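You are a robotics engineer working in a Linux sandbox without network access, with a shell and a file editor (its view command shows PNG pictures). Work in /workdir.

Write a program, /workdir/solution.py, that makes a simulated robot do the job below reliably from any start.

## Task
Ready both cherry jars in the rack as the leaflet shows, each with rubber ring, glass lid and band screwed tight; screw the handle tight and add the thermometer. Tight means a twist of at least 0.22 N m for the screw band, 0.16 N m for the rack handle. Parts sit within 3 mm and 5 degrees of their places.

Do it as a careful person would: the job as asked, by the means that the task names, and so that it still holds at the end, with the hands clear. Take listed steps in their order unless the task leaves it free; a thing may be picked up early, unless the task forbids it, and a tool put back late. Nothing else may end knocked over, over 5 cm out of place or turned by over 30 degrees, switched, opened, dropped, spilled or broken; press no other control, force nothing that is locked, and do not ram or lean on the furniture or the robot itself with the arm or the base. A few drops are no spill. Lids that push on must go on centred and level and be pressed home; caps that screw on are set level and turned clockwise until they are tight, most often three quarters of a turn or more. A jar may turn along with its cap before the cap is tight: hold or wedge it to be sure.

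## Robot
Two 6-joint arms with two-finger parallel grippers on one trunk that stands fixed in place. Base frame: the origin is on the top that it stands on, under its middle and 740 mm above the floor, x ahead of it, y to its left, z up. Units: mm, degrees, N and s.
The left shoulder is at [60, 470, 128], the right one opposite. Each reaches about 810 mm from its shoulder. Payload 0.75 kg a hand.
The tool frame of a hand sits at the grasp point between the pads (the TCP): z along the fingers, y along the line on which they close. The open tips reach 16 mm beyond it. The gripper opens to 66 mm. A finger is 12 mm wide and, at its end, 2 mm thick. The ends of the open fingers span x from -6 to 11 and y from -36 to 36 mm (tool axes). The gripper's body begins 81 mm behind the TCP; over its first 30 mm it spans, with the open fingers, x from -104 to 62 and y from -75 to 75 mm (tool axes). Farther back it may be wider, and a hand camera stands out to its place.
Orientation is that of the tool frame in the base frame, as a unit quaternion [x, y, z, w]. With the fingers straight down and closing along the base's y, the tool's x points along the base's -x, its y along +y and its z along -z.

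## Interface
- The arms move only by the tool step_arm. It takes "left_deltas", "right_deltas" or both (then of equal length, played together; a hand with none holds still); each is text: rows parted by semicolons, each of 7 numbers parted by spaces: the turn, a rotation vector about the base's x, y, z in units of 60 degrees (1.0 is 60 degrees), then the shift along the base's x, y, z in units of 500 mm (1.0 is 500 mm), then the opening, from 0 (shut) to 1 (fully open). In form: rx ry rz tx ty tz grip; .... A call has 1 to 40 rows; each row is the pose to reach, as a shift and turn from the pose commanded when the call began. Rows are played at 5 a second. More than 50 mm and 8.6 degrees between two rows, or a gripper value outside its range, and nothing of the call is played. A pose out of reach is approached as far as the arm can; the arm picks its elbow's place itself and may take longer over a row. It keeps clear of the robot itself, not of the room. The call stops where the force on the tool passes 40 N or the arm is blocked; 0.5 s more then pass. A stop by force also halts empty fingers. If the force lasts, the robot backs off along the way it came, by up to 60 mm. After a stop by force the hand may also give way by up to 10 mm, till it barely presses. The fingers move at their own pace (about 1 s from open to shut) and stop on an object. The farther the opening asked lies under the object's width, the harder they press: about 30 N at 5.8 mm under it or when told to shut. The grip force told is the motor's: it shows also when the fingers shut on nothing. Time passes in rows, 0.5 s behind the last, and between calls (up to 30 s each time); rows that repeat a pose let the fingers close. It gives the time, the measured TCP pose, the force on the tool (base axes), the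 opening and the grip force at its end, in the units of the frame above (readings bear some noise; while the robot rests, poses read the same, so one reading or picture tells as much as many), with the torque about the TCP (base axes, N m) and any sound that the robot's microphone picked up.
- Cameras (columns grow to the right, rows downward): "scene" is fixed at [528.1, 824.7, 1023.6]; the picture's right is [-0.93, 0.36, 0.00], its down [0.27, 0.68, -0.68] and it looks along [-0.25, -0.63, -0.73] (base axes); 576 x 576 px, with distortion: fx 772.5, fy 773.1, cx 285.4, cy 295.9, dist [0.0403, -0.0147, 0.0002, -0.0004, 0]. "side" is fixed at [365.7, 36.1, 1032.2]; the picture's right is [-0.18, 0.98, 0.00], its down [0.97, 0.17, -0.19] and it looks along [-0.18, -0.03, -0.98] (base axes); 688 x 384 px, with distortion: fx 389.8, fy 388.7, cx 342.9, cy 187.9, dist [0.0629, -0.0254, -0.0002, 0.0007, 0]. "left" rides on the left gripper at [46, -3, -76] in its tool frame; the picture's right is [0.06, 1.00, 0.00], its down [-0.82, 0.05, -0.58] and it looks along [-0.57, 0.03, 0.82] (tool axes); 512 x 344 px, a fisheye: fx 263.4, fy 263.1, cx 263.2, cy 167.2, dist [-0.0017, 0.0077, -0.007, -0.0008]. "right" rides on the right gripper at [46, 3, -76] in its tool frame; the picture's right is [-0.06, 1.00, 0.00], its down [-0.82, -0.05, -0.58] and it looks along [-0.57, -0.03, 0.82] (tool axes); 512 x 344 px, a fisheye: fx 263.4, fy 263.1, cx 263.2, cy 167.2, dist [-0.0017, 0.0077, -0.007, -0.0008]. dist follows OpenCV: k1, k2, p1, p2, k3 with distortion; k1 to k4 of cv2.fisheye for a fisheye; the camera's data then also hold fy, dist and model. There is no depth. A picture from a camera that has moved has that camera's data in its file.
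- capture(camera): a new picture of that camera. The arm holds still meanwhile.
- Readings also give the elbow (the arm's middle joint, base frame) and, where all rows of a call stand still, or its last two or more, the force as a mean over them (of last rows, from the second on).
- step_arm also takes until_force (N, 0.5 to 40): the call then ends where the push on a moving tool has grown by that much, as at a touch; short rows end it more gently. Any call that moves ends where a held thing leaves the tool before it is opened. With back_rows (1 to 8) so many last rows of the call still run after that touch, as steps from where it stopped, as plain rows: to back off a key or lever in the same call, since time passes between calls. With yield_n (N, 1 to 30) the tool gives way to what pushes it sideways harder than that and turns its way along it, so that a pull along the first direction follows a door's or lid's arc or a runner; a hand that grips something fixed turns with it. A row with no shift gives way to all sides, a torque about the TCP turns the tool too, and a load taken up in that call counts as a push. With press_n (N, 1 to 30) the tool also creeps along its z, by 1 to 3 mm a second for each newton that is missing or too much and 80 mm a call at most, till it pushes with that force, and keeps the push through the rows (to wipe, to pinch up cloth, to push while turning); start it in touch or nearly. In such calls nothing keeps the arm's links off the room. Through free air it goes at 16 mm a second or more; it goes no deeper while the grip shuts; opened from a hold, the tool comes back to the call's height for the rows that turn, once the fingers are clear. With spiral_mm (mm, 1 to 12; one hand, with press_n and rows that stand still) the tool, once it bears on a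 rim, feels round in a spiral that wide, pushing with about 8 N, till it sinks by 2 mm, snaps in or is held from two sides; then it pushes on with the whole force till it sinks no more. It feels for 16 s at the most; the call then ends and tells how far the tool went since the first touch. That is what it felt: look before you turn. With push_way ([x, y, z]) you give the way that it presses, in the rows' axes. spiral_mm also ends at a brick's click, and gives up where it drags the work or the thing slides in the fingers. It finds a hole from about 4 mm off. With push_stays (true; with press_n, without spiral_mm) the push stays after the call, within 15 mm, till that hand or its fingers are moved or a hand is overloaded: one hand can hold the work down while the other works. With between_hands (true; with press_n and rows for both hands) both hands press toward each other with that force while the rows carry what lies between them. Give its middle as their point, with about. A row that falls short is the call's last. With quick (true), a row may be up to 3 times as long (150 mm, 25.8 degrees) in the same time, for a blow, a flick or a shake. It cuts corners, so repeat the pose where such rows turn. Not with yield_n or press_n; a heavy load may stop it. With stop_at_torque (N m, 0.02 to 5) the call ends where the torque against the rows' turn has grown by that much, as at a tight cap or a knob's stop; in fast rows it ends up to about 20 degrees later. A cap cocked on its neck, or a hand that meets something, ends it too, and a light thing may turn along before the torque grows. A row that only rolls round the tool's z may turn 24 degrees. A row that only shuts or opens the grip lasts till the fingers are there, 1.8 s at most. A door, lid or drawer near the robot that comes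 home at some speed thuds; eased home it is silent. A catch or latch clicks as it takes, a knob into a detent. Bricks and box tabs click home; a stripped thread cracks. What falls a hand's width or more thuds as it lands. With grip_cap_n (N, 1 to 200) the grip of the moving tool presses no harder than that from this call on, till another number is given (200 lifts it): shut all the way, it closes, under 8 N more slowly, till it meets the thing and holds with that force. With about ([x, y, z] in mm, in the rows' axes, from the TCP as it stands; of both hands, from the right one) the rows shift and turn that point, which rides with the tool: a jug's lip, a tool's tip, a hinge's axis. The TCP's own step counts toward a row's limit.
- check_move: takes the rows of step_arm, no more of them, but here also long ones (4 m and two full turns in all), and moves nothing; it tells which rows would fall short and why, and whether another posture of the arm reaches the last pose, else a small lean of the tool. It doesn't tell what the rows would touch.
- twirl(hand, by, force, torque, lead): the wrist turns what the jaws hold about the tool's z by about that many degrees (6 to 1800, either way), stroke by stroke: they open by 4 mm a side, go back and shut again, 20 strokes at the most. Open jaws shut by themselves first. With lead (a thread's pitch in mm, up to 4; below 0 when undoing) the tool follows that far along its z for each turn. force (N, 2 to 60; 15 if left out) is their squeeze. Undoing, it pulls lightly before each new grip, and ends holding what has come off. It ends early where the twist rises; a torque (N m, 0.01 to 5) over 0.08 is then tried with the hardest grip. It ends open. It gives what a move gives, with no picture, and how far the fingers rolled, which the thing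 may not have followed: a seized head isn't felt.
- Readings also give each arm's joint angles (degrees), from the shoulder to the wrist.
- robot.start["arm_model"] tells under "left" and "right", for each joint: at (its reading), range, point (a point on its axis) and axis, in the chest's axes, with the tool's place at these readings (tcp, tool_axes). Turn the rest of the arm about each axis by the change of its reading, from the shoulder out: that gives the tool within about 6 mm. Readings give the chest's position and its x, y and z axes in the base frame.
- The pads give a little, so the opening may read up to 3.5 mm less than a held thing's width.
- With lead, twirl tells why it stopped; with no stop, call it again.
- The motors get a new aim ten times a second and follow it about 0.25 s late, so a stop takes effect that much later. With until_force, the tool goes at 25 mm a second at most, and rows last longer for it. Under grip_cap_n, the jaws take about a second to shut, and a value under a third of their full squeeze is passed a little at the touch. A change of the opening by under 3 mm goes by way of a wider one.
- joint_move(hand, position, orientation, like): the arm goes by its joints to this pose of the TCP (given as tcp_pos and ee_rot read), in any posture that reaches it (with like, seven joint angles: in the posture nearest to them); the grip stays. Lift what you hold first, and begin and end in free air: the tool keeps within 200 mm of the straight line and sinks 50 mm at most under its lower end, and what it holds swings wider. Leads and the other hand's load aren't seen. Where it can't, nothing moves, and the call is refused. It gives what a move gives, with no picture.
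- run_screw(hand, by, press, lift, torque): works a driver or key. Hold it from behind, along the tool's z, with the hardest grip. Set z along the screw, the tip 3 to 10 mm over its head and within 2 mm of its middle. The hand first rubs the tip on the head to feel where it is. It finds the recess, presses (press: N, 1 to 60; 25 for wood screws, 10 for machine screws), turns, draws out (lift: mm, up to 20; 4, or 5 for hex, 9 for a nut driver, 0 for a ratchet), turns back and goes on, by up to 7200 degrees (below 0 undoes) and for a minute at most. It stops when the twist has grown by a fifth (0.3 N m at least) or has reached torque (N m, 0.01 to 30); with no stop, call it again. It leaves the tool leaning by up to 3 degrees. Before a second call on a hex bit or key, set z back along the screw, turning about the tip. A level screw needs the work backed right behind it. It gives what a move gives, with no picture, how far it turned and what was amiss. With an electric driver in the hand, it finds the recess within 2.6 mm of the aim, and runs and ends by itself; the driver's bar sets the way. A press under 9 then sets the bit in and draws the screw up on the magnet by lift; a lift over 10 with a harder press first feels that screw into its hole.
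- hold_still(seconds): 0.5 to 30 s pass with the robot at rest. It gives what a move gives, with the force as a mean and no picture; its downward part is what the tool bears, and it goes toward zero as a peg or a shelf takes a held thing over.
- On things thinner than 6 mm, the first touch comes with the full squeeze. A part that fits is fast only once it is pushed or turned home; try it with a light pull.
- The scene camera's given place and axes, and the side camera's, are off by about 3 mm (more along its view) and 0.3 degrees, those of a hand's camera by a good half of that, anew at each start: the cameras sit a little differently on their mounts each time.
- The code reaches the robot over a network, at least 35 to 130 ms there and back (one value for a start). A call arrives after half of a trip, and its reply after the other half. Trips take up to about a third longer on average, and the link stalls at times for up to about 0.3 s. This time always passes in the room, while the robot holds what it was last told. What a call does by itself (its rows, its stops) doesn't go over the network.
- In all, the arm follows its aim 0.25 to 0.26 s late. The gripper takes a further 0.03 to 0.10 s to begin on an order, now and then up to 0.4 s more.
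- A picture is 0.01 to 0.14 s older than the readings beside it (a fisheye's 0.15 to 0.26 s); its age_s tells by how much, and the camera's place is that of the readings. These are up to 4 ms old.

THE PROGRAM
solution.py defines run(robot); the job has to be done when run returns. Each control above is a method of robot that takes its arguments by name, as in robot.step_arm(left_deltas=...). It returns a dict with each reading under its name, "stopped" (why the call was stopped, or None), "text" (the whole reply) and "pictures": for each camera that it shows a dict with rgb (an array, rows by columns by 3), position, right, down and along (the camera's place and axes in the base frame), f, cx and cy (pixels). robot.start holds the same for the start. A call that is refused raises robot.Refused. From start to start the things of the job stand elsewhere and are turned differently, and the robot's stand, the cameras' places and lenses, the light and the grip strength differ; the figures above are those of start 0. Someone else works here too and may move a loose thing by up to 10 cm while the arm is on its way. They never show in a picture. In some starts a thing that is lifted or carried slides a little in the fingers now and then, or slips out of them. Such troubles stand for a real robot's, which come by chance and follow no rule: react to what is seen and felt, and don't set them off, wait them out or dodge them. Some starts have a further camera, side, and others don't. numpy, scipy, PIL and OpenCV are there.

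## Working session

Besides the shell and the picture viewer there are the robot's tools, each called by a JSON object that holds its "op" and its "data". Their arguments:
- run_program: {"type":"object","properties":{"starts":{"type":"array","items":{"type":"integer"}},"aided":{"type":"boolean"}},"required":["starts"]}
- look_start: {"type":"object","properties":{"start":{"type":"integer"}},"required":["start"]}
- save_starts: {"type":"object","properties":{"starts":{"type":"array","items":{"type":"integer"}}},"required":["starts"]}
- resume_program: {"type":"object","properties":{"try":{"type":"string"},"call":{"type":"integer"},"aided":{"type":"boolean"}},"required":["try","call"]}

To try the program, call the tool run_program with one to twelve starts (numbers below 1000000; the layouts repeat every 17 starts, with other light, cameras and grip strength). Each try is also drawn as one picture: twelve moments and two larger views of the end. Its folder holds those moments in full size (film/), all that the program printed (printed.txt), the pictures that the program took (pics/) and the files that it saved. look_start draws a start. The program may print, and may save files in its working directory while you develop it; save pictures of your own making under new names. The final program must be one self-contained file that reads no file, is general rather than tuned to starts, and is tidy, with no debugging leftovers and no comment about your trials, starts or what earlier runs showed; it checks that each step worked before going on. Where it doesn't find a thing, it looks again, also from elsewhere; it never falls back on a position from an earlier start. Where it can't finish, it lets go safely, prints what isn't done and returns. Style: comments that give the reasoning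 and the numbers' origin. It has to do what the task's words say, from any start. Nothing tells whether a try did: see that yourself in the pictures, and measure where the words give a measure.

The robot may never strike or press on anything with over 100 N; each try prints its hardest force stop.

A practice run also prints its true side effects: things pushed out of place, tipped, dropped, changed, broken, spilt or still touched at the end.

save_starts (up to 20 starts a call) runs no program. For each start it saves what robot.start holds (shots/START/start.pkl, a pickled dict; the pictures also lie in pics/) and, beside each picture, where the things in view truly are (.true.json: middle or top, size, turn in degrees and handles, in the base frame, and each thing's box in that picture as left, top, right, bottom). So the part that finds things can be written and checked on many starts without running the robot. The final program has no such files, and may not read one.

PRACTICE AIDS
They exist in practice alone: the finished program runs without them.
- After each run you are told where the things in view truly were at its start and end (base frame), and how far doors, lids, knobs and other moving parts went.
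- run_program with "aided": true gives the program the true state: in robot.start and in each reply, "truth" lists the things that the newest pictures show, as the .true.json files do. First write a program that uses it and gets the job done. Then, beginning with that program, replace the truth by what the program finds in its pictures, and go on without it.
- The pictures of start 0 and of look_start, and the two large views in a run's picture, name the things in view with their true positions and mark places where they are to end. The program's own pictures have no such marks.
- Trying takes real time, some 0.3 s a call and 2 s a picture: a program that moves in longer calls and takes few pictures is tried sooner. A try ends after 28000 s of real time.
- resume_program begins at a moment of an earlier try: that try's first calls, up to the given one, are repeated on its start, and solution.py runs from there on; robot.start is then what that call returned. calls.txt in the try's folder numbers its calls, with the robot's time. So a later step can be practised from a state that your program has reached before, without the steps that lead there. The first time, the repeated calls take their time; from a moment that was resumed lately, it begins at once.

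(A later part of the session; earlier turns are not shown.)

```bash
cd /workdir && cat dev/build.sh && dev/build.sh; wc -l src/*.py solution.py && cat src/h_job.py
```

```text
#!/bin/bash
cd /workdir && cat src/{a_head,b_arm,c_view,d_calib,e_parts,f_plan,dev_log,g_place,h_job,${1:-z_devrun}}.py > solution.py && python3 -m py_compile solution.py
   103 src/a_head.py
   315 src/b_arm.py
   124 src/c_view.py
   107 src/d_calib.py
    45 src/dev_log.py
   212 src/e_parts.py
   154 src/f_plan.py
   276 src/g_place.py
   458 src/h_job.py
    69 src/x1.py
    42 src/x10.py
    22 src/x11.py
    29 src/x2.py
    24 src/x2b.py
    50 src/x3.py
    50 src/x4.py
    58 src/x5.py
    30 src/x6.py
    27 src/x7.py
    39 src/x8.py
    25 src/x9.py
    19 src/z_devrun.py
  1813 solution.py
  4091 total


# ---------------------------------------------------------------- the job

HOVER = 11.0            # a part is lined up this far over what it goes onto
LAST_BIT = 8.0          # the fingers feel their way down this much of a grasp
# Sideways offsets to try, one after the other, when a part does not go in.
SEARCH = [np.zeros(3)] * 2 + list(1.1 * ROUND[[0, 24, 12, 36]]) + list(2 * ROUND[[6, 30, 18, 42, 0, 24, 12, 36]])
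# The holding hand takes the jar's body from the side with this point of its pads, at this
# height: its camera then clears the table, and its paddle the hand that screws.
HOLD_POINT, HOLD_HEIGHT, STAND_OFF = np.array([2.5, 0, 9]), 69.0, 36.0
# A thread's pitch and length (mm), and the torque readings at which it is tight enough and at
# which to stop: the task's twist, the wrist's friction of up to 0.05 N m, and a margin.
Thread = namedtuple("Thread", "pitch length enough aim")
THREADS = {BAND.name: Thread(4.2, 6.5, 0.27, 0.33), HANDLE.name: Thread(1.25, 4.9, 0.22, 0.27)}


def hold_for(kind, lean):
    """A part of this kind as a hand with this lean holds it, in the tool frame."""
    axis = UP @ pointing(0, lean)
    return Part(kind, kind.pinch - kind.waist * axis, axis)


def opening_for(kind, room):
    """The opening that leaves this much room on each side of a part."""
    return min(kind.width + 2 * room, FULL_OPEN)


def over(kind):
    """How far over its grip the hand has to be for the fingertips to clear a part."""
    return kind.height - kind.waist + TIP - kind.pinch[2] + 12


def pose_over(arm, part, axes, height):
    """The pose `height` over the one in which the fingers grip a part with these axes."""
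    last = min(height, LAST_BIT)
    return arm.raised(part.at(part.kind.waist) - axes @ part.kind.pinch + last * UP, axes, height - last)


def pose_with(load, foot, axes):
    """The pose in which a held part has its foot at this place."""
    return foot - axes @ load.foot, axes


def poses_at(arm, part, axes):
    """The poses in which a hand has brought a part to its seat, halfway in and over its entry, and
    the one from which it looks there first. The picture ends 2 degrees behind the fingers'
    line, so a hand that leans has to stand back for that."""
    kind, lean, ahead = part.kind, lean_of(axes), flat(heading_of(axes))
    poses = [pose_with(hold_for(kind, lean), part.at(height), axes) for height in (0, kind.entry / 2, kind.entry + HOVER)]
    sight = part.at(kind.entry) - poses[-1][0] - axes @ arm.mount
    return poses + [(poses[-1][0] - max(-sight[2] * np.tan(lean + 6 * DEG) - sight @ ahead, 0) * ahead, axes)]


class Job(Workplace):
    """The leaflet's steps."""

    def stance_for(self, arm, part, lean, headings=None):
        """The tool's axes for picking a part up with this lean, or None."""
        if part.kind is HANDLE:     # its black knob would not show against the stand's black post
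            headings = [heading for heading in np.arange(0, 360, 10) * DEG if apart(part.foot + 80 * flat(heading), (0, 0)) > 80]
        return best_stance(arm, part.top, lambda axes: [pose_over(arm, part, axes, height) for height in (0, 30, 60)],
                           lean, opening_for(part.kind, 12), self.obstacles(part), headings)

    def choose(self, kind, place):
        """An arm, the part that it is to take, and the tool's axes at the place. The part has
        to stay upright, so the hand leans the same at both ends, no more than the reach demands."""
        seated, cloud = self.seated(place, kind), self.obstacles(place)
        pairs = sorted(((arm, part) for arm in self.arms for part in self.waiting(kind)),
                       key=lambda pair: apart(pair[0].shoulder, pair[1].foot) - 200 * pair[1].support)
        # Beyond 36 degrees, the fingers' backs would meet the table beside a low part. Leaning
        # backward is for what lies next to an arm's foot.
        leans = sorted(range(-24, 61 if kind.height > 100 else 37, 2), key=lambda lean: max(lean, 8 - lean if lean < 0 else 0))
        for least_gap, lean in product((7, 2), np.array(leans) * DEG):
            for arm, part in pairs:
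                axes = best_stance(arm, seated.at(kind.entry), lambda axes: poses_at(arm, seated, axes),
                                   lean, opening_for(kind, 6), cloud, least_gap=least_gap)
                if axes is not None and self.stance_for(arm, part, lean) is not None:
                    return arm, part, axes
        raise Trouble("no %s is within reach" % kind.name)

    def pick(self, arm, part, lean):
        """Look closely at a loose part and take it."""
        kind, before = part.kind, part.foot
        axes = self.stance_for(arm, part, lean)
        dbg('pick', kind.name, part.foot, 'heading %.0f' % (heading_of(axes) / DEG))
        self.move(arm, *pose_over(arm, part, axes, over(kind) + 60))
        arm.grip(FULL_OPEN)
        view = arm.look()
        self.notice(view)
        axes = None
        if kind is RING:    # the fingers have to come down beside the board's ribs
            axes = self.stance_for(arm, part, lean, across_ribs(view, part) + np.add.outer([-90, 90], np.arange(-30, 31, 10)).ravel() * DEG)
        if axes is None:
            axes = self.stance_for(arm, part, lean)
        if part not in self.waiting(kind) or apart(part.foot, before) > 20 or axes is None:
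            raise Trouble("the %s has been moved" % kind.name)
        self.move(arm, *pose_over(arm, part, axes, over(kind)))
        view = arm.look()
        found = measure(part, [view], shift=(5, 5, 2.5))
        dbg('close', found.foot, found.foot - part.foot, found.support, off_truth(found))
        if found.support < 0.5 or not has_colour(found, view):
            self.loose.remove(part)
            self.notice(view)
            raise Trouble("the %s has been moved" % kind.name)
        # Where the fingers cannot keep off the ribs, little room lets them shove the board only a little.
        self.grasp(arm, found, axes, 4 if kind is RING else 12)
        self.loose.remove(part)
        arm.origin = found, arm.pose()[1]
        self.lift(arm, found)

    def grasp(self, arm, part, axes, room):
        """Come down round a part and grip it."""
        kind = part.kind
        pinch, waist = np.array(kind.pinch), part.at(kind.waist)
        arm.asked_opening = opening_for(kind, room)
        if apart(arm.where(pinch), waist) > 4:
            arm.go(*pose_over(arm, part, axes, (arm.where(pinch) - waist)[2] - 2), 4.0)
        arm.go(*pose_over(arm, part, axes, LAST_BIT), 6.0)
        arm.lower(pinch, waist)
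        if arm.where(pinch)[2] > waist[2] + 3.2:
            raise Trouble("the fingers do not get down round the %s" % kind.name)
        arm.grip(0, grip_cap_n=kind.squeeze)
        arm.rest(2)
        dbg('gripped', arm.opening, arm.where(pinch) - waist, 'turn', turn_of(arm.pose()[1] @ axes.T) / DEG)
        if abs(arm.opening - kind.width) > 4:
            raise Trouble("the fingers missed the %s" % kind.name)

    def lift(self, arm, part):
        """Lift a gripped part clear. The pads have centred it and set it square to them."""
        kind, part = part.kind, part.into(*arm.pose())
        axis = unit(part.axis * [1, 0, 1])
        arm.load = Part(kind, part.at(kind.waist) * [1, 0, 1] - kind.waist * axis, axis)
        arm.rise(45 if kind.stem else 25, 8.0)

    def check_load(self, arm, view, knocked, stem=False):
        """Measure how the part sits in the fingers now. Of itself it only slides down; once it has
        `knocked` against something, it may also have swung. Of a long part, only the `stem` tells that."""
        kind, best = arm.load.kind, None
        if abs(arm.opening - kind.width) > 5:
            raise Trouble("the %s slipped out of the fingers" % kind.name)
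        guesses = [(slide, 0) for slide in (0, 3, 7, -3)[:3 + knocked]]
        # The rims of jar and lid tell no tilt.
        if knocked and (stem or kind in (RING, BAND)):
            guesses += [(0, pivot * (2.25 if stem else 3.5) * DEG) for pivot in (1, -1, 2, -2, 4, -4)]
        tilt = (1.5 if stem else 0.01 if kind.stem else 3 if kind is RING else 0.5) * DEG
        for slide, pivot in guesses:
            axis = spin([0, pivot, 0]) @ arm.load.axis
            guess = Part(kind, arm.load.at(kind.waist - slide) - kind.waist * axis, axis).out_of(view.tcp, view.tool)
            part = measure(guess, [view], shift=(2, 2, 2) if knocked else (0.8, 0.8, 2.5), tilt=tilt,
                           walls=kind.walls + kind.stem * stem, windows=(5 if stem else 9, 4, 2, 2))
            # A further guess has to be clearly better: reflections in a stem can mimic its foot.
            if best is None or part.support > best.support + (0.16 if stem and pivot else 0.08):
                best = part
            if best.support > 0.7:
                break
        new = best.into(view.tcp, view.tool)
        dbg('in hand', new.foot, new.foot - arm.load.foot, 'top', new.top - arm.load.top, 'tilt', best.tilt / DEG, best.support, off_truth(best))
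        if best.support < 0.3:
            raise Trouble("the %s sits badly in the fingers" % kind.name)
        arm.load = new
        return best

    def check_stem(self, arm, near, axes, knocked):
        """Measure a held long part. Its steel mirrors whatever is round it, so do that over
        the bare table, as `near` as may be to a place."""
        cloud = np.vstack([self.obstacles(), shell(at_height(self.rack, 0), 50, 8)] + self.boards)
        spots = [np.array([x, y, 30.0]) for x in range(20, 290, 20) for y in range(-330, 331, 20)]
        for middle in sorted(spots, key=lambda middle: apart(middle, near)):
            # The camera sees the stem against the 60 mm of table beyond it.
            pose = pose_with(arm.load, middle - 25 * flat(heading_of(axes)), axes)
            if np.linalg.norm((cloud - middle)[:, :2], axis=1).min() > 48 and arm.reaches(*pose) \
                    and clearance(arm, [pose], arm.opening, arm.load, cloud) > AMPLE:
                self.move(arm, *pose)
                self.check_load(arm, arm.look(), knocked, stem=True)
                return

    def insert(self, arm, place, axes):
        """Set the held part onto its seat."""
        kind, planned = arm.load.kind, axes

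        def aim():
            goal = self.seated(place, kind).foot + offset * (2 if kind.stem else 1)
            return goal + kind.drop * UP, pose_with(arm.load, goal + (kind.entry + HOVER) * UP, axes)

        for count, offset in enumerate(SEARCH):
            if kind.stem and count < 2 and DELIBERATE: offset = DELIBERATE / 2 * flat(self.rack[0] * 100); dbg('deliberate', offset * 2)
            if kind.stem:
                self.check_stem(arm, aim()[0], axes, count > 0)
                if count:       # the last try may have pushed the rack
                    self.move(arm, *poses_at(arm, self.seated(place, kind), swing(axes @ arm.load.axis, UP) @ axes)[-1])
                    self.adopt(place, self.locate(arm.look(), place))
            else:
                self.move(arm, *aim()[1])
                view = arm.look()
                part = self.check_load(arm, view, count > 0)
                # Part and place in one picture: the arm's errors drop out. A jar hides its cup.
                if kind is not JAR:
                    self.adopt(place, self.locate(view, place, part))
            axes = swing(axes @ arm.load.axis, UP) @ axes
            goal, hover = aim()
            if angle_between(axes[:, 2], planned[:, 2]) > (20 if kind.stem else 9) * DEG or not arm.reaches(*hover, SPARE):
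                raise Trouble("the %s has swung in the fingers" % kind.name)
            if angle_between(axes[:, 2], arm.pose()[1][:, 2]) > 2 * DEG or apart(arm.where(arm.load.foot), goal) > 4:
                self.move(arm, *hover)
            arm.lower(arm.load.foot, goal, kind.entry - kind.drop, 0.6)
            dbg('inserted', kind.name, arm.where(arm.load.foot) - goal, arm.force, truth_of(kind, goal))
            # It may be home higher up than expected, having slid since the last look.
            if arm.where(arm.load.foot)[2] < kind.seat + kind.home + 3:
                part = self.check_load(arm, arm.look(), True)
                # A part that has caught on one side has swung instead of going in.
                highest = part.foot[2] - kind.seat + kind.radius * np.sin(part.tilt)
                dbg('highest', highest, part.foot - goal, show_truth())
                if highest < kind.home and apart(part.foot, goal) < 7 and (kind is not HANDLE or highest > -3):
                    return
            arm.rise(max(kind.seat + kind.entry + HOVER - arm.where(arm.load.foot)[2], 5), 5.0)
        raise Trouble("the %s does not go into its place" % kind.name)

    def let_go(self, arm, kind):
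        arm.load = None
        arm.grip(opening_for(kind, 6))
        arm.rise(over(kind) + 2, 6.0)

    def put_back(self, arm):
        """Return the held part to where it was taken."""
        (origin, axes), kind = arm.origin, arm.load.kind
        if kind.stem:
            self.back_into_block(arm, origin, axes)
        else:
            # A short part that has swung lands on its edge and falls flat.
            goal = origin.foot + (1 + kind.radius * np.sin(angle_between(axes @ arm.load.axis, UP))) * UP
            self.move(arm, *arm.raised(*pose_with(arm.load, goal, axes), HOVER))
            arm.lower(arm.load.foot, goal)
        self.let_go(arm, kind)
        self.loose.append(Part(kind, origin.foot, support=2.0))

    def back_into_block(self, arm, origin, axes):
        """Stand a long part far enough into its hole to slide down the rest of it."""
        for offset in SEARCH:
            self.check_stem(arm, origin.foot, axes, True)
            axes = swing(axes @ arm.load.axis, UP) @ axes
            mouth = at_height(origin.foot + 2 * offset, BLOCK_TOP)
            self.move(arm, *pose_with(arm.load, mouth + HOVER * UP, axes))
            arm.lower(arm.load.foot, mouth - 14 * UP, 14)
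            dbg('back', arm.where(arm.load.foot) - mouth, show_truth())
            if arm.where(arm.load.foot)[2] < BLOCK_TOP - 10:
                return
            arm.rise(20, 5.0)

    def misfit(self, view, place, kind):
        """A part that has just been let go, if it is not level and on its seat."""
        guess = self.seated(place, kind)
        # Only the two rims of ring and band tell a tilt; a long part's top leans by its play.
        part = measure(guess, [view], shift=(3, 3, 2), tilt=(3 if kind in (RING, BAND) else 0.01) * DEG)
        dbg('SITS', kind.name, part.top - guess.top, 'tilt', part.tilt / DEG, part.support, has_colour(part, view), off_truth(part))
        if part.support < (0.5 if not has_colour(part, view) else 0.3 if kind.stem else 0):
            raise Trouble("the %s has fallen off" % kind.name)
        amiss = part.top[2] > guess.top[2] + 3.2 or part.tilt > 5 * DEG or apart(part.top, guess.top) > (10 if kind.stem else 5)
        return part if amiss and part.support > 0.4 else None

    def settle(self, arm, place, axes):
        """Put the held part in its place and let go; take it up again if it does not sit well."""
        kind = arm.load.kind
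        for _ in range(3):
            self.insert(arm, place, axes)
            if kind is HANDLE:      # it would not stand before its thread has caught
                for goal in [arm.where(arm.load.foot)] * 3:
                    arm.wind(arm.load.foot, 12 * DEG, goal)
            self.let_go(arm, kind)
            part = self.misfit(arm.look(), place, kind)
            if part is None:
                return
            dbg('MISFIT', show_truth())
            self.grasp(arm, part, arm.pose()[1], 6)
            self.lift(arm, part)
        raise Trouble("the %s does not sit well" % kind.name)

    def recover(self, arm):
        """After a mishap, get clear, and empty the hand."""
        arm.rest(5)
        if arm.load and abs(arm.opening - arm.load.kind.width) > 5:
            arm.load = None
        if not arm.load:
            arm.grip(FULL_OPEN)
        arm.rise(40, 8.0)
        if arm.load:
            self.put_back(arm)

    def fit(self, kind, place):
        """Bring a part of this kind to a place."""
        arm = None
        for _ in range(6):
            try:
                for viewpoints in (VIEWPOINTS, FURTHER_VIEWPOINTS):
                    for looker in sorted(self.arms, key=lambda looker: looker is not arm):
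                        self.survey(looker, viewpoints, kind)
                arm, part, axes = self.choose(kind, place)
                dbg('=====', kind.name, place.name, arm.side, heading_of(axes) / DEG, lean_of(axes) / DEG)
                self.sight(arm, place, opening_for(kind, 6), *poses_at(arm, self.seated(place, kind), axes)[-1])
                self.pick(arm, part, lean_of(axes))
                self.settle(arm, place, axes)
                place.parts.append(kind)
                return
            except Trouble as trouble:
                dbg('TROUBLE', trouble, show_truth())
                last = trouble
                if arm:
                    self.recover(arm)
        raise last

    def fit_both(self, kind):
        """The far cup first, so that nothing has to pass over the near one's stack."""
        source = np.mean([part.foot for part in self.waiting(kind)] or [np.zeros(3)], axis=0)
        for cup in sorted(self.cups, key=lambda cup: -apart(on_rack(self.rack, cup.spot), source)):
            checkpoint(self, 'fit %s %s' % (kind.name, cup.name))
            self.fit(kind, cup)

    def stroke_for(self, arm, part, cloud):
        """The clockwise stroke on a part that leaves the most room, and among those the longest:
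        (merit, clearance, the tool's axes every 10 degrees of it). The hand leans only if it must."""
        kind = part.kind
        for lean in np.arange(0, 31, 3) * DEG:
            way = [pointing(bearing(part.foot - arm.shoulder) + turn * DEG, lean) for turn in range(140, -141, -10)]
            poses = [[pose_over(arm, part, axes, height) for height in (-6, 12)] for axes in way]
            gaps = [min(clearance(arm, pair, opening_for(kind, 6), None, cloud), 12) if all(arm.reaches(*pose) for pose in pair) else -99
                    for pair in poses]
            merit, first, last = max((min(gaps[a:b]) + 0.15 * (b - a), a, b) for a in range(len(way)) for b in range(a + 7, len(way) + 1))
            if merit > -50:
                break
        return merit - 0.5 * lean / DEG, min(gaps[first:last]), way[first:last]

    def holds_for(self, arm, cup):
        """The ways for a hand to take a cup's jar from the side, the best first: (clearance, TCP, axes)."""
        cloud, holds = np.vstack([self.obstacles(cup)] + self.boards), []
        for lean, heading in product((84 * DEG, 78 * DEG), np.arange(0, 360, 6) * DEG):
            axes = pointing(heading, lean)
            p = on_rack(self.rack, cup.spot) + HOLD_HEIGHT * UP - axes @ HOLD_POINT
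            back = p - STAND_OFF * flat(heading)
            way = [(p, axes), (back, axes), (back + 50 * UP, axes), (back + 100 * UP, axes)]
            if all(arm.reaches(*pose) for pose in way):
                holds.append((clearance(arm, way, FULL_OPEN, None, cloud), p, axes))
        return sorted(holds, key=lambda hold: -min(hold[0], 25) - 60 * lean_of(hold[2]))

    def plan_hold(self, place):
        """The arm that holds, the cup whose jar it holds and its axes; the arm that screws and its stroke."""
        part, cloud, plans = self.seated(place, place.mark), self.obstacles(place), []
        cups = [place] if place in self.cups else self.cups
        for cup, (holder, screwer) in product(cups, (self.arms, self.arms[::-1])):
            for gap, p, axes in self.holds_for(holder, cup)[:12 if cup is place else 3]:
                merit, room, stroke = self.stroke_for(screwer, part, np.vstack([cloud, arm_shell(holder, p, axes, 58)]))
                if min(gap, room) > 2:
                    plans.append((merit + min(gap - room, 0) + 0.1 * min(gap, 25), holder, cup, axes, screwer, stroke))
        if not plans:
            raise Trouble("the hands find no room to hold a jar and screw the %s" % part.kind.name)
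        merit, holder, cup, axes, screwer, stroke = max(plans, key=lambda plan: plan[0])
        dbg('===== hold', holder.side, cup.name, 'merit %.0f heading %.0f lean %.0f roll %.0f' % (merit, heading_of(axes) / DEG, lean_of(axes) / DEG, holder.roll_for(part.foot, axes) / DEG),
            screwer.side, 'roll %.0f lean %.0f stroke %d' % (screwer.roll_for(part.foot, stroke[0]) / DEG, lean_of(stroke[0]) / DEG, 10 * len(stroke) - 10))
        return max(plans, key=lambda plan: plan[0])[1:]

    def hold_jar(self, arm, cup, axes):
        """Take the jar's body from the side."""
        p = on_rack(self.rack, cup.spot) + HOLD_HEIGHT * UP - axes @ HOLD_POINT
        back = STAND_OFF * flat(heading_of(axes))
        arm.grip(FULL_OPEN)
        self.move(arm, p - back + 10 * UP, axes, 170)
        arm.go(p - back, axes, 5.0)
        arm.holding = True
        arm.go(p - back / 2, axes, 5.0)
        arm.go(p, axes, 5.0)
        arm.grip(0, grip_cap_n=200)
        arm.rest(2)
        dbg('holds', arm.opening, arm.pose()[0] - p, arm.force)
        if abs(arm.opening - 2 * JAR.radius) > 4:
            raise Trouble("the fingers missed the jar")

    def release_jar(self, arm):
        if arm.holding:
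            arm.grip(FULL_OPEN)
            p, axes = arm.pose()
            arm.go(p - (STAND_OFF + 4) * flat(heading_of(axes)), axes, 5.0)
            arm.holding = False

    def twist_on(self, arm, place, span, twist):
        """One stroke on the gripped top part of a place. Gives the twist at its end; `twist` is the last one's."""
        kind, thread = place.mark, THREADS[place.mark.name]
        goal = at_height(on_rack(self.rack, place.spot), arm.where(kind.pinch)[2])
        while span > 1 * DEG and twist < thread.aim:
            # At the thread's end the twist rises by 0.05 N m a degree, so the steps get short.
            step = min(span, (3 if twist > 0.12 else 8 if place.sunk > 0.85 * thread.length else 24) * DEG)
            sinks = thread.pitch * step / (2 * np.pi)
            goal, span, place.sunk = goal - sinks * UP, span - step, min(place.sunk + sinks, thread.length)
            arm.wind(kind.pinch, step, goal)
            twist = arm.twist()
            if twist > thread.enough - 0.06:
                twist = arm.twist(4)
            dbg('  wind %.0f twist %.2f' % (span / DEG, twist), arm.force, arm.opening, arm.where(kind.pinch) - goal)
        return twist

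    def screw(self, arm, place, stroke):
        """Turn the top part of a place clockwise, stroke by stroke, until it is tight."""
        kind, thread, span = place.mark, THREADS[place.mark.name], (len(stroke) - 1) * 10 * DEG
        self.sight(arm, place, opening_for(kind, 6), *pose_over(arm, self.seated(place, kind), stroke[0], over(kind)))
        twist = 0.0
        # Twice the thread's turns are allowed: it may catch late, or the pads may slip.
        for _ in range(int(4 * np.pi * thread.length / thread.pitch / span) + 2):
            self.grasp(arm, self.seated(place, kind), stroke[0], 6)
            before, twist = twist, self.twist_on(arm, place, span, twist)
            # Where the pads slip before the aim is reached, two strokes that were enough will do.
            if twist >= thread.aim or min(before, twist) >= thread.enough:
                self.let_go(arm, kind)
                dbg('TIGHT', before, twist, place.sunk, show_truth())
                return
            arm.grip(opening_for(kind, 6))
            part = self.seated(place, kind)
            arm.follow([pose_over(arm, part, axes, min(4 + 4 * k, 14)) for k, axes in enumerate(stroke[::-1])])
            self.adopt(place, self.locate(arm.look(), place))
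            dbg('stroke', show_truth())
        raise Trouble("the %s does not get tight" % kind.name)

    def tighten(self, place):
        """Screw the top part of a place tight, while the other hand keeps jar and rack from turning."""
        checkpoint(self, 'tighten ' + place.name)
        for _ in range(3):
            holder, cup, axes, screwer, stroke = self.plan_hold(place)
            try:
                self.find_rack(holder)
                self.hold_jar(holder, cup, axes)
                return self.screw(screwer, place, stroke)
            except Trouble as trouble:
                dbg('TROUBLE', trouble, show_truth())
                last = trouble
                self.recover(screwer)
            finally:
                self.park(screwer)
                self.release_jar(holder)
        raise last

    def clear_hands(self):
        """Leave both hands empty and away from the work, as far as that can be done."""
        for arm in sorted(self.arms, key=lambda arm: arm.holding):
            for action in [self.release_jar] + [self.recover] * bool(arm.load) + [self.park]:
                try:
                    action(arm)
                except Trouble as trouble:
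                    print("While clearing the hands:", trouble)

    def steps(self):
        """The leaflet's steps in their order: what is to be done, and how."""
        return [("finding the rack and the parts", self.get_bearings),
                ("jars into the rack", lambda: self.fit_both(JAR)),
                ("rubber rings onto the jars", lambda: self.fit_both(RING)),
                ("glass lids onto the jars", lambda: self.fit_both(LID)),
                ("screw bands onto the jars", lambda: self.fit_both(BAND)),
                ("first band tight", lambda: self.tighten(self.cups[0])),
                ("second band tight", lambda: self.tighten(self.cups[1])),
                ("handle onto its stud", lambda: self.fit(HANDLE, self.stud)),
                ("handle tight", lambda: self.tighten(self.stud)),
                ("thermometer into its tube", lambda: self.fit(THERMOMETER, self.tube))]
```

```bash
cd /workdir && cat src/a_head.py src/b_arm.py
```

```text
"""Load the boiler rack as its leaflet shows.

Leaflet order: both jars into the cups, a rubber ring on each, a glass lid on each, a band
screwed onto each, the handle screwed onto the stud, the thermometer into its tube.

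The parts fit with about 1 mm of play while the arms' readings are several degrees off. So
each arm first calibrates itself on the drain holes of the empty rack. After that, every part
and its place are measured in the picture of the hand that joins them, where the remaining
errors of the arm cancel.

Units: mm, radians, N and s; base frame unless a comment says otherwise. Sizes of parts and
fingers were measured in hand camera pictures.
"""
from collections import namedtuple
from itertools import combinations, product

import cv2
import numpy as np
from scipy.ndimage import map_coordinates
from scipy.spatial.transform import Rotation

DEG = np.pi / 180
UP = np.array([0.0, 0.0, 1.0])


class Trouble(Exception):
    """A step did not work out."""


# ---------------------------------------------------------------- geometry

def spin(vector):
    """Rotation matrix of a rotation vector."""
    return cv2.Rodrigues(np.asarray(vector, float))[0]


def turn_of(matrix):
    """Rotation vector of a rotation matrix."""
    return Rotation.from_matrix(matrix).as_rotvec()


def nearest_rotation(matrix):
    u, _, vt = np.linalg.svd(matrix)
    return u @ vt


def unit(v):
    return v / np.linalg.norm(v, axis=-1, keepdims=True)


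def wrap(angle):
    return (angle + np.pi) % (2 * np.pi) - np.pi


def bearing(v):
    return np.arctan2(v[1], v[0])


def flat(angle):
    """Level unit vector with this bearing."""
    return np.array([np.cos(angle), np.sin(angle), 0.0])


def at_height(p, z):
    return np.array([p[0], p[1], z], float)


def apart(a, b):
    """Distance in plan."""
    return float(np.hypot(a[0] - b[0], a[1] - b[1]))


def angle_between(a, b):
    return float(np.arctan2(np.linalg.norm(np.cross(a, b)), np.dot(a, b)))


def swing(a, b):
    """Smallest rotation that takes the unit vector a to b."""
    normal = np.cross(a, b)
    return spin(normal / max(np.linalg.norm(normal), 1e-9) * angle_between(a, b))


def pointing(heading, lean=0.0, bank=0.0):
    """Tool axes with the fingers down, the camera looking toward `heading`, and the
    fingertips tipped that way by `lean` and to the left by `bank`."""
    c, s = np.cos(lean), np.sin(lean)
    return spin(UP * heading) @ spin([bank, 0, 0]) @ np.array([[-c, 0, s], [0, 1, 0], [-s, 0, -c]])


def heading_of(axes):
    return bearing(axes[:, 1]) - np.pi / 2


def lean_of(axes):
    return np.arcsin(axes[:, 2] @ flat(heading_of(axes)))


def eased(rows):
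    """Shares of the way done after each row, setting off and ending gently."""
    count = int(1.4 * rows) + 1
    t = np.arange(1, count + 1) / count
    return t - 0.4 * np.sin(2 * np.pi * t) / (2 * np.pi)


# ---------------------------------------------------------------- arms

JOINTS = [0, 1, 3, 4, 5, 6]   # of the seven readings, the third is no joint
LOADED = [1, 2, 4]            # shoulder, elbow and wrist bear the arm's weight
FULL_OPEN = 66.0
TIP = 16.0                    # the fingertips reach this far beyond the TCP
STRETCHED = 606.0             # shoulder to wrist, two links of equal length
REACH = 587.0                 # work is planned within this; the arm gets unruly 6 mm beyond it
SPARE = 6.0
ROLL_LIMIT = 158 * DEG        # forearm and wrist roll 175 degrees; keep some for corrections
# The robot keeps the hand's rail, camera and paddle (their corners, tool frame) away from the
# axis of the arm's own foot: by height, so far (from check_move, and 12 mm for its own errors).
HAND_CORNERS = np.array([*product((-40, 0, 40), (-75, -38, 0, 38, 75), (-81, -129)), (62, 0, -135), (-104, 0, -135)])
FOOT_ROOM = (144, 154, 206, 236), (116, 90, 90, 0)
# From commands against readings in free air: a joint starts to move only once its command
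# leads it by its play, which grows with its load, and its load drags it off the command.
PLAY = np.array([0.16, 0.5, 0.48, 0.14, 0.2, 0.18]) * DEG
PLAY_PER_NM = np.array([0, 0.1, 0, 0, 0, 0]) * DEG
DRAG_PER_NM = np.array([0, 0.22, 0.1, 0, 0.5, 0]) * DEG
# Joint errors that are not worth a move: each is about 0.3 mm at the fingertips.
NEGLIGIBLE = np.array([0.03, 0.05, 0.04, 0.08, 0.07, 0.3]) * DEG
# Friction alone reads as up to 5 N upward while the hand sinks; more means that it bears on something.
BEARING = 7.0
# Spread of an arm's 15 unknown errors: the zeros of six joints, the sag of shoulder, elbow
# and wrist per N m, the shift (mm) and turn of the camera on its mount.
ERROR_SPREAD = np.r_[np.array([2, 2, 2, 5, 3, 3, 0.1, 0.15, 0.4]) * DEG, [2.5] * 3, [0.2 * DEG] * 3]


class Arm:
    """One arm: where it truly is, and how to get it to a pose in spite of friction."""

    def __init__(self, robot, side):
        self.robot, self.side = robot, side
        start = robot.start
        model = start["arm_model"][side]
        chest = np.array(start["chest position"])
        self.zero = np.array(model["at"])[JOINTS] * DEG
        self.axes0 = unit(np.array(model["axis"], float)[JOINTS])
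        self.points0 = np.array(model["point"])[JOINTS] + chest
        self.tcp0 = np.array(model["tcp"]) + chest
        self.tool0 = nearest_rotation(np.array(model["tool_axes"]).T)
        self.shoulder = self.points0[1]
        self.hand_length = np.linalg.norm(self.tcp0 - self.points0[4])
        self.sign = 1 if self.shoulder[1] > 0 else -1
        # The camera's mount as the task gives it; calibration finds how it sits today.
        picture = start["pictures"][side]
        given = np.array([picture["right"], picture["down"], picture["along"]]).T
        self.mount = np.array([46.5, -2.8 * self.sign, -76.2])
        self.mount_axes = nearest_rotation(self.tool0.T @ given)
        self.errors = np.zeros(15)
        self.lead = np.zeros(6)     # where each command stands in its joint's play, -1 to 1
        self.asked_opening = FULL_OPEN
        self.load = None            # the part in the fingers, in the tool frame
        self.origin = None          # that part where it was taken, and the tool's axes there
        self.holding = False        # whether the fingers are round a jar's body
        self.read(start)

    def chain(self, q):
        """TCP, tool axes, joint axes and points on them, at these joint angles."""
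        turn, shift, axes, points = np.eye(3), np.zeros(3), [], []
        for axis, point, angle in zip(self.axes0, self.points0, q - self.zero):
            axes.append(turn @ axis)
            points.append(turn @ point + shift)
            step = spin(axis * angle)
            shift = shift + turn @ (point - step @ point)
            turn = turn @ step
        return turn @ self.tcp0 + shift, turn @ self.tool0, np.array(axes), np.array(points)

    def miss(self, q, p, axes):
        """How far the pose (p, axes) lies from the one at q, and the Jacobian there."""
        p0, axes0, joint_axes, points = self.chain(q)
        jacobian = np.vstack([np.cross(joint_axes, p0 - points).T, joint_axes.T])
        return np.r_[p - p0, turn_of(axes @ axes0.T)], jacobian

    def read(self, reply):
        """Take over a reply. Joint angles and TCP pose are both rounded, so merge them."""
        side = self.side
        q = np.array(reply[side + "_joint angles"])[JOINTS] * DEG
        error, jacobian = self.miss(q, np.array(reply[side + "_tcp_pos"]),
                                    Rotation.from_quat(reply[side + "_ee_rot"]).as_matrix())
        weight = 1 / np.array([0.1] * 3 + [0.06 * DEG] * 3)
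        self.q = q + np.linalg.lstsq(np.vstack([jacobian * weight[:, None], np.eye(6) / (0.04 * DEG)]),
                                     np.r_[error * weight, np.zeros(6)], rcond=None)[0]
        self.opening = reply[side + "_opening"]
        self.force = np.array(reply[side + "_contact_force"])
        self.torque = np.array(reply[side + "_wrist_torque"])

    def weights(self, q):
        """The arm's weight on shoulder, elbow and wrist (N m), from rough masses (kg) at
        elbow, wrist and hand. The fitted factors that go with it make up for their errors."""
        _, _, axes, points = self.chain(q)
        places, masses = points[[2, 4, 5]], np.array([0.7, 0.5, 0.65])
        result = np.zeros(6)
        for k, joint in enumerate(LOADED):
            result[joint] = axes[joint] @ np.cross(masses[k:] @ (places[k:] - points[joint]), -0.00981 * UP)
        return result

    def bend(self, q, errors):
        """True joint angles less the read ones: wrong zeros, and sag under the arm's weight."""
        result = errors[:6].copy()
        result[LOADED] += errors[6:9] * self.weights(q)[LOADED]
        return result

    def play_at(self, q):
        return PLAY + PLAY_PER_NM * abs(self.weights(q))

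    def command(self, q, lead):
        """The joint angles to ask for, so that the arm stands at q with this lead."""
        return q + lead * self.play_at(q) - DRAG_PER_NM * self.weights(q)

    def pose(self, q=None, errors=None):
        """True TCP and tool axes."""
        q = self.q if q is None else q
        return self.chain(q + self.bend(q, self.errors if errors is None else errors))[:2]

    def camera(self, q=None, errors=None):
        """True place and axes of the hand camera."""
        errors = self.errors if errors is None else errors
        p, axes = self.pose(q, errors)
        return p + axes @ (self.mount + errors[9:12]), axes @ self.mount_axes @ spin(errors[12:])

    def roll_for(self, p, axes):
        """Wrist roll that this pose needs; none when the camera looks away from the shoulder."""
        return wrap(heading_of(axes) - bearing(p - self.shoulder))

    def ceiling(self, p, axes, spare=0.0):
        """Greatest height that the TCP reaches over p with these axes."""
        wrist = p - self.hand_length * axes[:, 2]
        rise = np.sqrt(max((REACH + spare) ** 2 - apart(wrist, self.shoulder) ** 2, 0))
        return self.shoulder[2] + rise + self.hand_length * axes[2, 2]

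    def forearm(self, p, axes):
        """The wrist's place and the forearm's direction (elbow up) for this pose."""
        to_wrist = p - self.hand_length * axes[:, 2] - self.shoulder
        slope = np.arcsin(unit(to_wrist)[2]) - np.arccos(min(np.linalg.norm(to_wrist) / STRETCHED, 1))
        return self.shoulder + to_wrist, np.cos(slope) * flat(bearing(to_wrist)) + np.sin(slope) * UP

    def crowds_foot(self, p, axes, spare):
        if apart(p, self.shoulder) > 350:
            return False
        corners = p + HAND_CORNERS @ axes.T
        room = np.hypot(*(corners - self.shoulder)[:, :2].T) - np.interp(corners[:, 2], *FOOT_ROOM)
        return min(room.min(), apart(p - self.hand_length * axes[:, 2], self.shoulder) - 140) < -spare

    def reaches(self, p, axes, spare=0.0):
        wrist, forearm = self.forearm(p, axes)
        if np.linalg.norm(wrist - self.shoulder) > REACH + spare + 0.5 or self.crowds_foot(p, axes, spare):
            return False
        hinge = np.cross(forearm, axes[:, 2])
        rolls = angle_between(hinge, flat(bearing(wrist - self.shoulder) + np.pi / 2)), angle_between(hinge, axes[:, 1])
        # The wrist bends 126 degrees at most, and must not come straight.
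        return max(rolls) < ROLL_LIMIT and 18 * DEG < angle_between(forearm, axes[:, 2]) < 120 * DEG

    def joints_for(self, p, axes, near):
        """Joint readings, next to those `near`, at which the tool truly has this pose."""
        q = near.copy()
        for _ in range(40):
            error, jacobian = self.miss(q + self.bend(q, self.errors), p, axes)
            step = np.linalg.solve(jacobian, error)
            q += step * min(1, 0.4 / max(abs(step).max(), 1e-9))
            if abs(step).max() < 1e-4:
                return q
        raise Trouble("a pose is out of the %s arm's reach" % self.side)

    def call(self, rows, **options):
        """One step_arm call; rows are (rotation vector, shift) from the commanded pose."""
        grip = self.asked_opening / FULL_OPEN
        text = ";".join(" ".join("%.6f" % v for v in (*(turn / (60 * DEG)), *(shift / 500), grip))
                        for turn, shift in rows)
        try:
            reply = self.robot.step_arm(**{self.side + "_deltas": text}, **options)
        except self.robot.Refused as refusal:
            raise Trouble("a move of the %s arm was refused: %s" % (self.side, refusal))
        self.read(reply)
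        if reply["stopped"]:
            self.lead = np.zeros(6)
            raise Trouble("the %s arm was stopped: %s" % (self.side, reply["stopped"]))

    def send(self, commands):
        """Go through these joint commands, one a row; the first is the one that stands now."""
        poses = [self.chain(commands[0])[:2]]
        for a, b in zip(commands, commands[1:]):
            p, axes = self.chain(b)[:2]
            # A row may be 50 mm and 8.6 degrees long.
            size = max(np.linalg.norm(p - poses[-1][0]) / 46, np.linalg.norm(turn_of(axes @ poses[-1][1].T)) / (8 * DEG))
            poses += [self.chain(q)[:2] for q in np.linspace(a, b, int(size) + 2)[1:]]
        # Short calls keep each one's turn under half a circle, where it is unambiguous.
        for k in range(0, len(poses) - 1, 21):
            p0, axes0 = poses[k]
            self.call([(turn_of(axes @ axes0.T), p - p0) for p, axes in poses[k + 1:k + 22]])

    def play(self, path):
        """Run through these joint readings, one a row. Where a joint turns round, its
        command first jumps across the play, so that the tool keeps to the path."""
        begin, lead, expected, way = self.q, self.lead, self.q, np.zeros(6)
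        commands = [self.command(begin, lead)]
        for q in path:
            moves = abs(q - expected) > NEGLIGIBLE
            way = np.where(moves, np.sign(q - expected), way)
            lead = np.where(moves, way * np.maximum(1, way * lead), lead)
            expected = np.where(moves, q, expected)
            commands.append(self.command(expected, lead))
        self.send(commands)
        # A joint that has moved stands at the edge of its play; one that stuck needs more lead.
        moved = (way != 0) & (abs(self.q - begin) > 1.5 * NEGLIGIBLE)
        self.lead = np.where(moved, way, np.clip(lead + (expected - self.q) / self.play_at(self.q), -2.5, 2.5))

    def nudge(self, step, lead=None):
        """Add a small step to the joints' commands, and set their lead if one is given. The
        step is spread over rows, since a joint that breaks loose under a jolt overshoots."""
        begin, lead = self.q, self.lead if lead is None else lead
        self.send(np.linspace(self.command(begin, self.lead), self.command(begin + step, lead), 4))
        self.lead = np.clip(lead + (begin + step - self.q) / self.play_at(self.q), -2, 2)

    def follow(self, poses):
        """Run through these true poses, one a row."""
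        path = [self.q]
        for p, axes in poses:
            path.append(self.joints_for(p, axes, path[-1]))
        self.play(path[1:])

    def go(self, p, axes, pace=25.0):
        """Straight to a pose, about `pace` mm a row. It ends within some 2 mm."""
        p0, axes0 = self.pose()
        turn = turn_of(axes @ axes0.T)
        rows = max(np.linalg.norm(p - p0) / pace, np.linalg.norm(turn) / (6 * DEG))
        self.follow([(p0 + t * (p - p0), spin(t * turn) @ axes0) for t in eased(rows)])

    def where(self, point):
        """A point of the tool frame in the base frame."""
        p, axes = self.pose()
        return p + axes @ point

    def raised(self, p, axes, by):
        """A pose that much higher. Where the arm does not get that high with the same axes, it
        keeps its elbow as it is and tips the hand outward, by about 0.1 degrees a mm."""
        if p[2] + by < self.ceiling(p, axes):
            return p + by * UP, axes
        hand, outward = self.hand_length * axes[:, 2], unit(p - self.hand_length * axes[:, 2] - self.shoulder)
        arc = UP - outward * outward[2]
        return p + by * UP, swing(unit(hand), unit(hand + by * (UP - arc * hand[2] / (arc @ hand)))) @ axes

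    def rise(self, by, pace=12.0):
        """Go up. A hand that pressed on something at first only eases its push, so it may take two goes."""
        p, axes = self.raised(*self.pose(), by)
        for _ in range(3):
            self.go(p, axes, pace)
            if self.pose()[0][2] > p[2] - 4:
                return

    def descent(self, point):
        """Joint steps that let a point of the tool down by 1 mm, and the wrist's steps that
        shift it by 1 mm along x and y."""
        _, _, axes, points = self.chain(self.q)
        jacobian = np.vstack([np.cross(axes, self.where(point) - points).T, axes.T])
        fall = np.linalg.solve(jacobian, np.r_[-UP, 0, 0, 0])
        # Tiny steps of the shoulder come in jerks. Under a forearm that is about level, it can rest.
        if unit(points[4] - points[2])[2] > -np.sin(8 * DEG):
            fall = np.zeros(6)
            fall[2:5] = np.linalg.solve(jacobian[:3, 2:5], -UP)
        steer = np.zeros((6, 2))
        steer[3:5] = np.linalg.pinv(jacobian[:2, 3:5])
        return fall, steer

    def lower(self, point, goal, gate=0.0, slack=0.7):
        """Let a point of the tool down onto `goal` in short steps; False if it bears on something
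        before that. The wrist, which has the least play, steers: at `gate` mm over the goal the
        point is to be within `slack` mm of the plumb line. Below that, what it has entered guides it."""
        patience = 8
        for count in range(50):
            miss = goal - self.where(point)
            left, off = -miss[2], np.hypot(*miss[:2])
            dbg('   lower', -miss, self.force, self.lead)
            if left < 0.6:
                return True
            fall, steer = self.descent(point)
            if count and self.force[2] > BEARING:
                self.nudge(-2 * fall)
                return False
            down = min(2.2 + 0.15 * abs(left - gate), 4, 0.75 * left + 0.4)
            if -0.5 < left - gate < 4 and off > slack and patience:
                down, patience = 0.3, patience - 1
            sideways = 0.75 * min(1, 3 / max(off, 1e-6)) * miss[:2] * (left > gate - 1 and off > 0.4 * slack)
            # At the outset, take up most of the play of a shoulder or elbow that has to turn round.
            turning = (fall * self.lead < 0) & np.isin(np.arange(6), (1, 2)) & (count == 0)
            self.nudge(down * fall + steer @ sideways, np.where(turning, 0.5 * np.sign(fall), self.lead))
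        return False

    def grip(self, opening, **options):
        self.asked_opening = float(np.clip(opening, 0, FULL_OPEN))
        self.call([(np.zeros(3), np.zeros(3))] * 2, **options)

    def rest(self, rows=1):
        self.call([(np.zeros(3), np.zeros(3))] * rows)

    def twist(self, readings=1):
        """Clockwise torque that the fingers put on what they hold. One reading is 0.03 N m off."""
        torques = [self.torque]
        for _ in range(readings - 1):
            self.rest()
            torques.append(self.torque)
        return -np.mean(torques, axis=0) @ self.chain(self.q)[1][:, 2]

    def wind(self, point, angle, goal):
        """Turn the hand clockwise about the plumb line through a point of the tool. Friction lets
        that point stray, so draw it halfway to `goal`, but not down while it bears on something."""
        (p, axes), centre, turn = self.pose(), self.where(point), spin(-angle * UP)
        pull = np.clip(0.5 * (goal - centre), (-1, -1, 0 if self.force[2] > BEARING else -1.5), 1)
        self.nudge(self.joints_for(centre + pull + turn @ (p - centre), turn @ axes, self.q) - self.q)

    def look(self):
        # The picture is up to 0.26 s older than the readings, so come to rest first.
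        self.rest(3)
        return View(self.robot.capture(camera=self.side)["pictures"][self.side], self)
```

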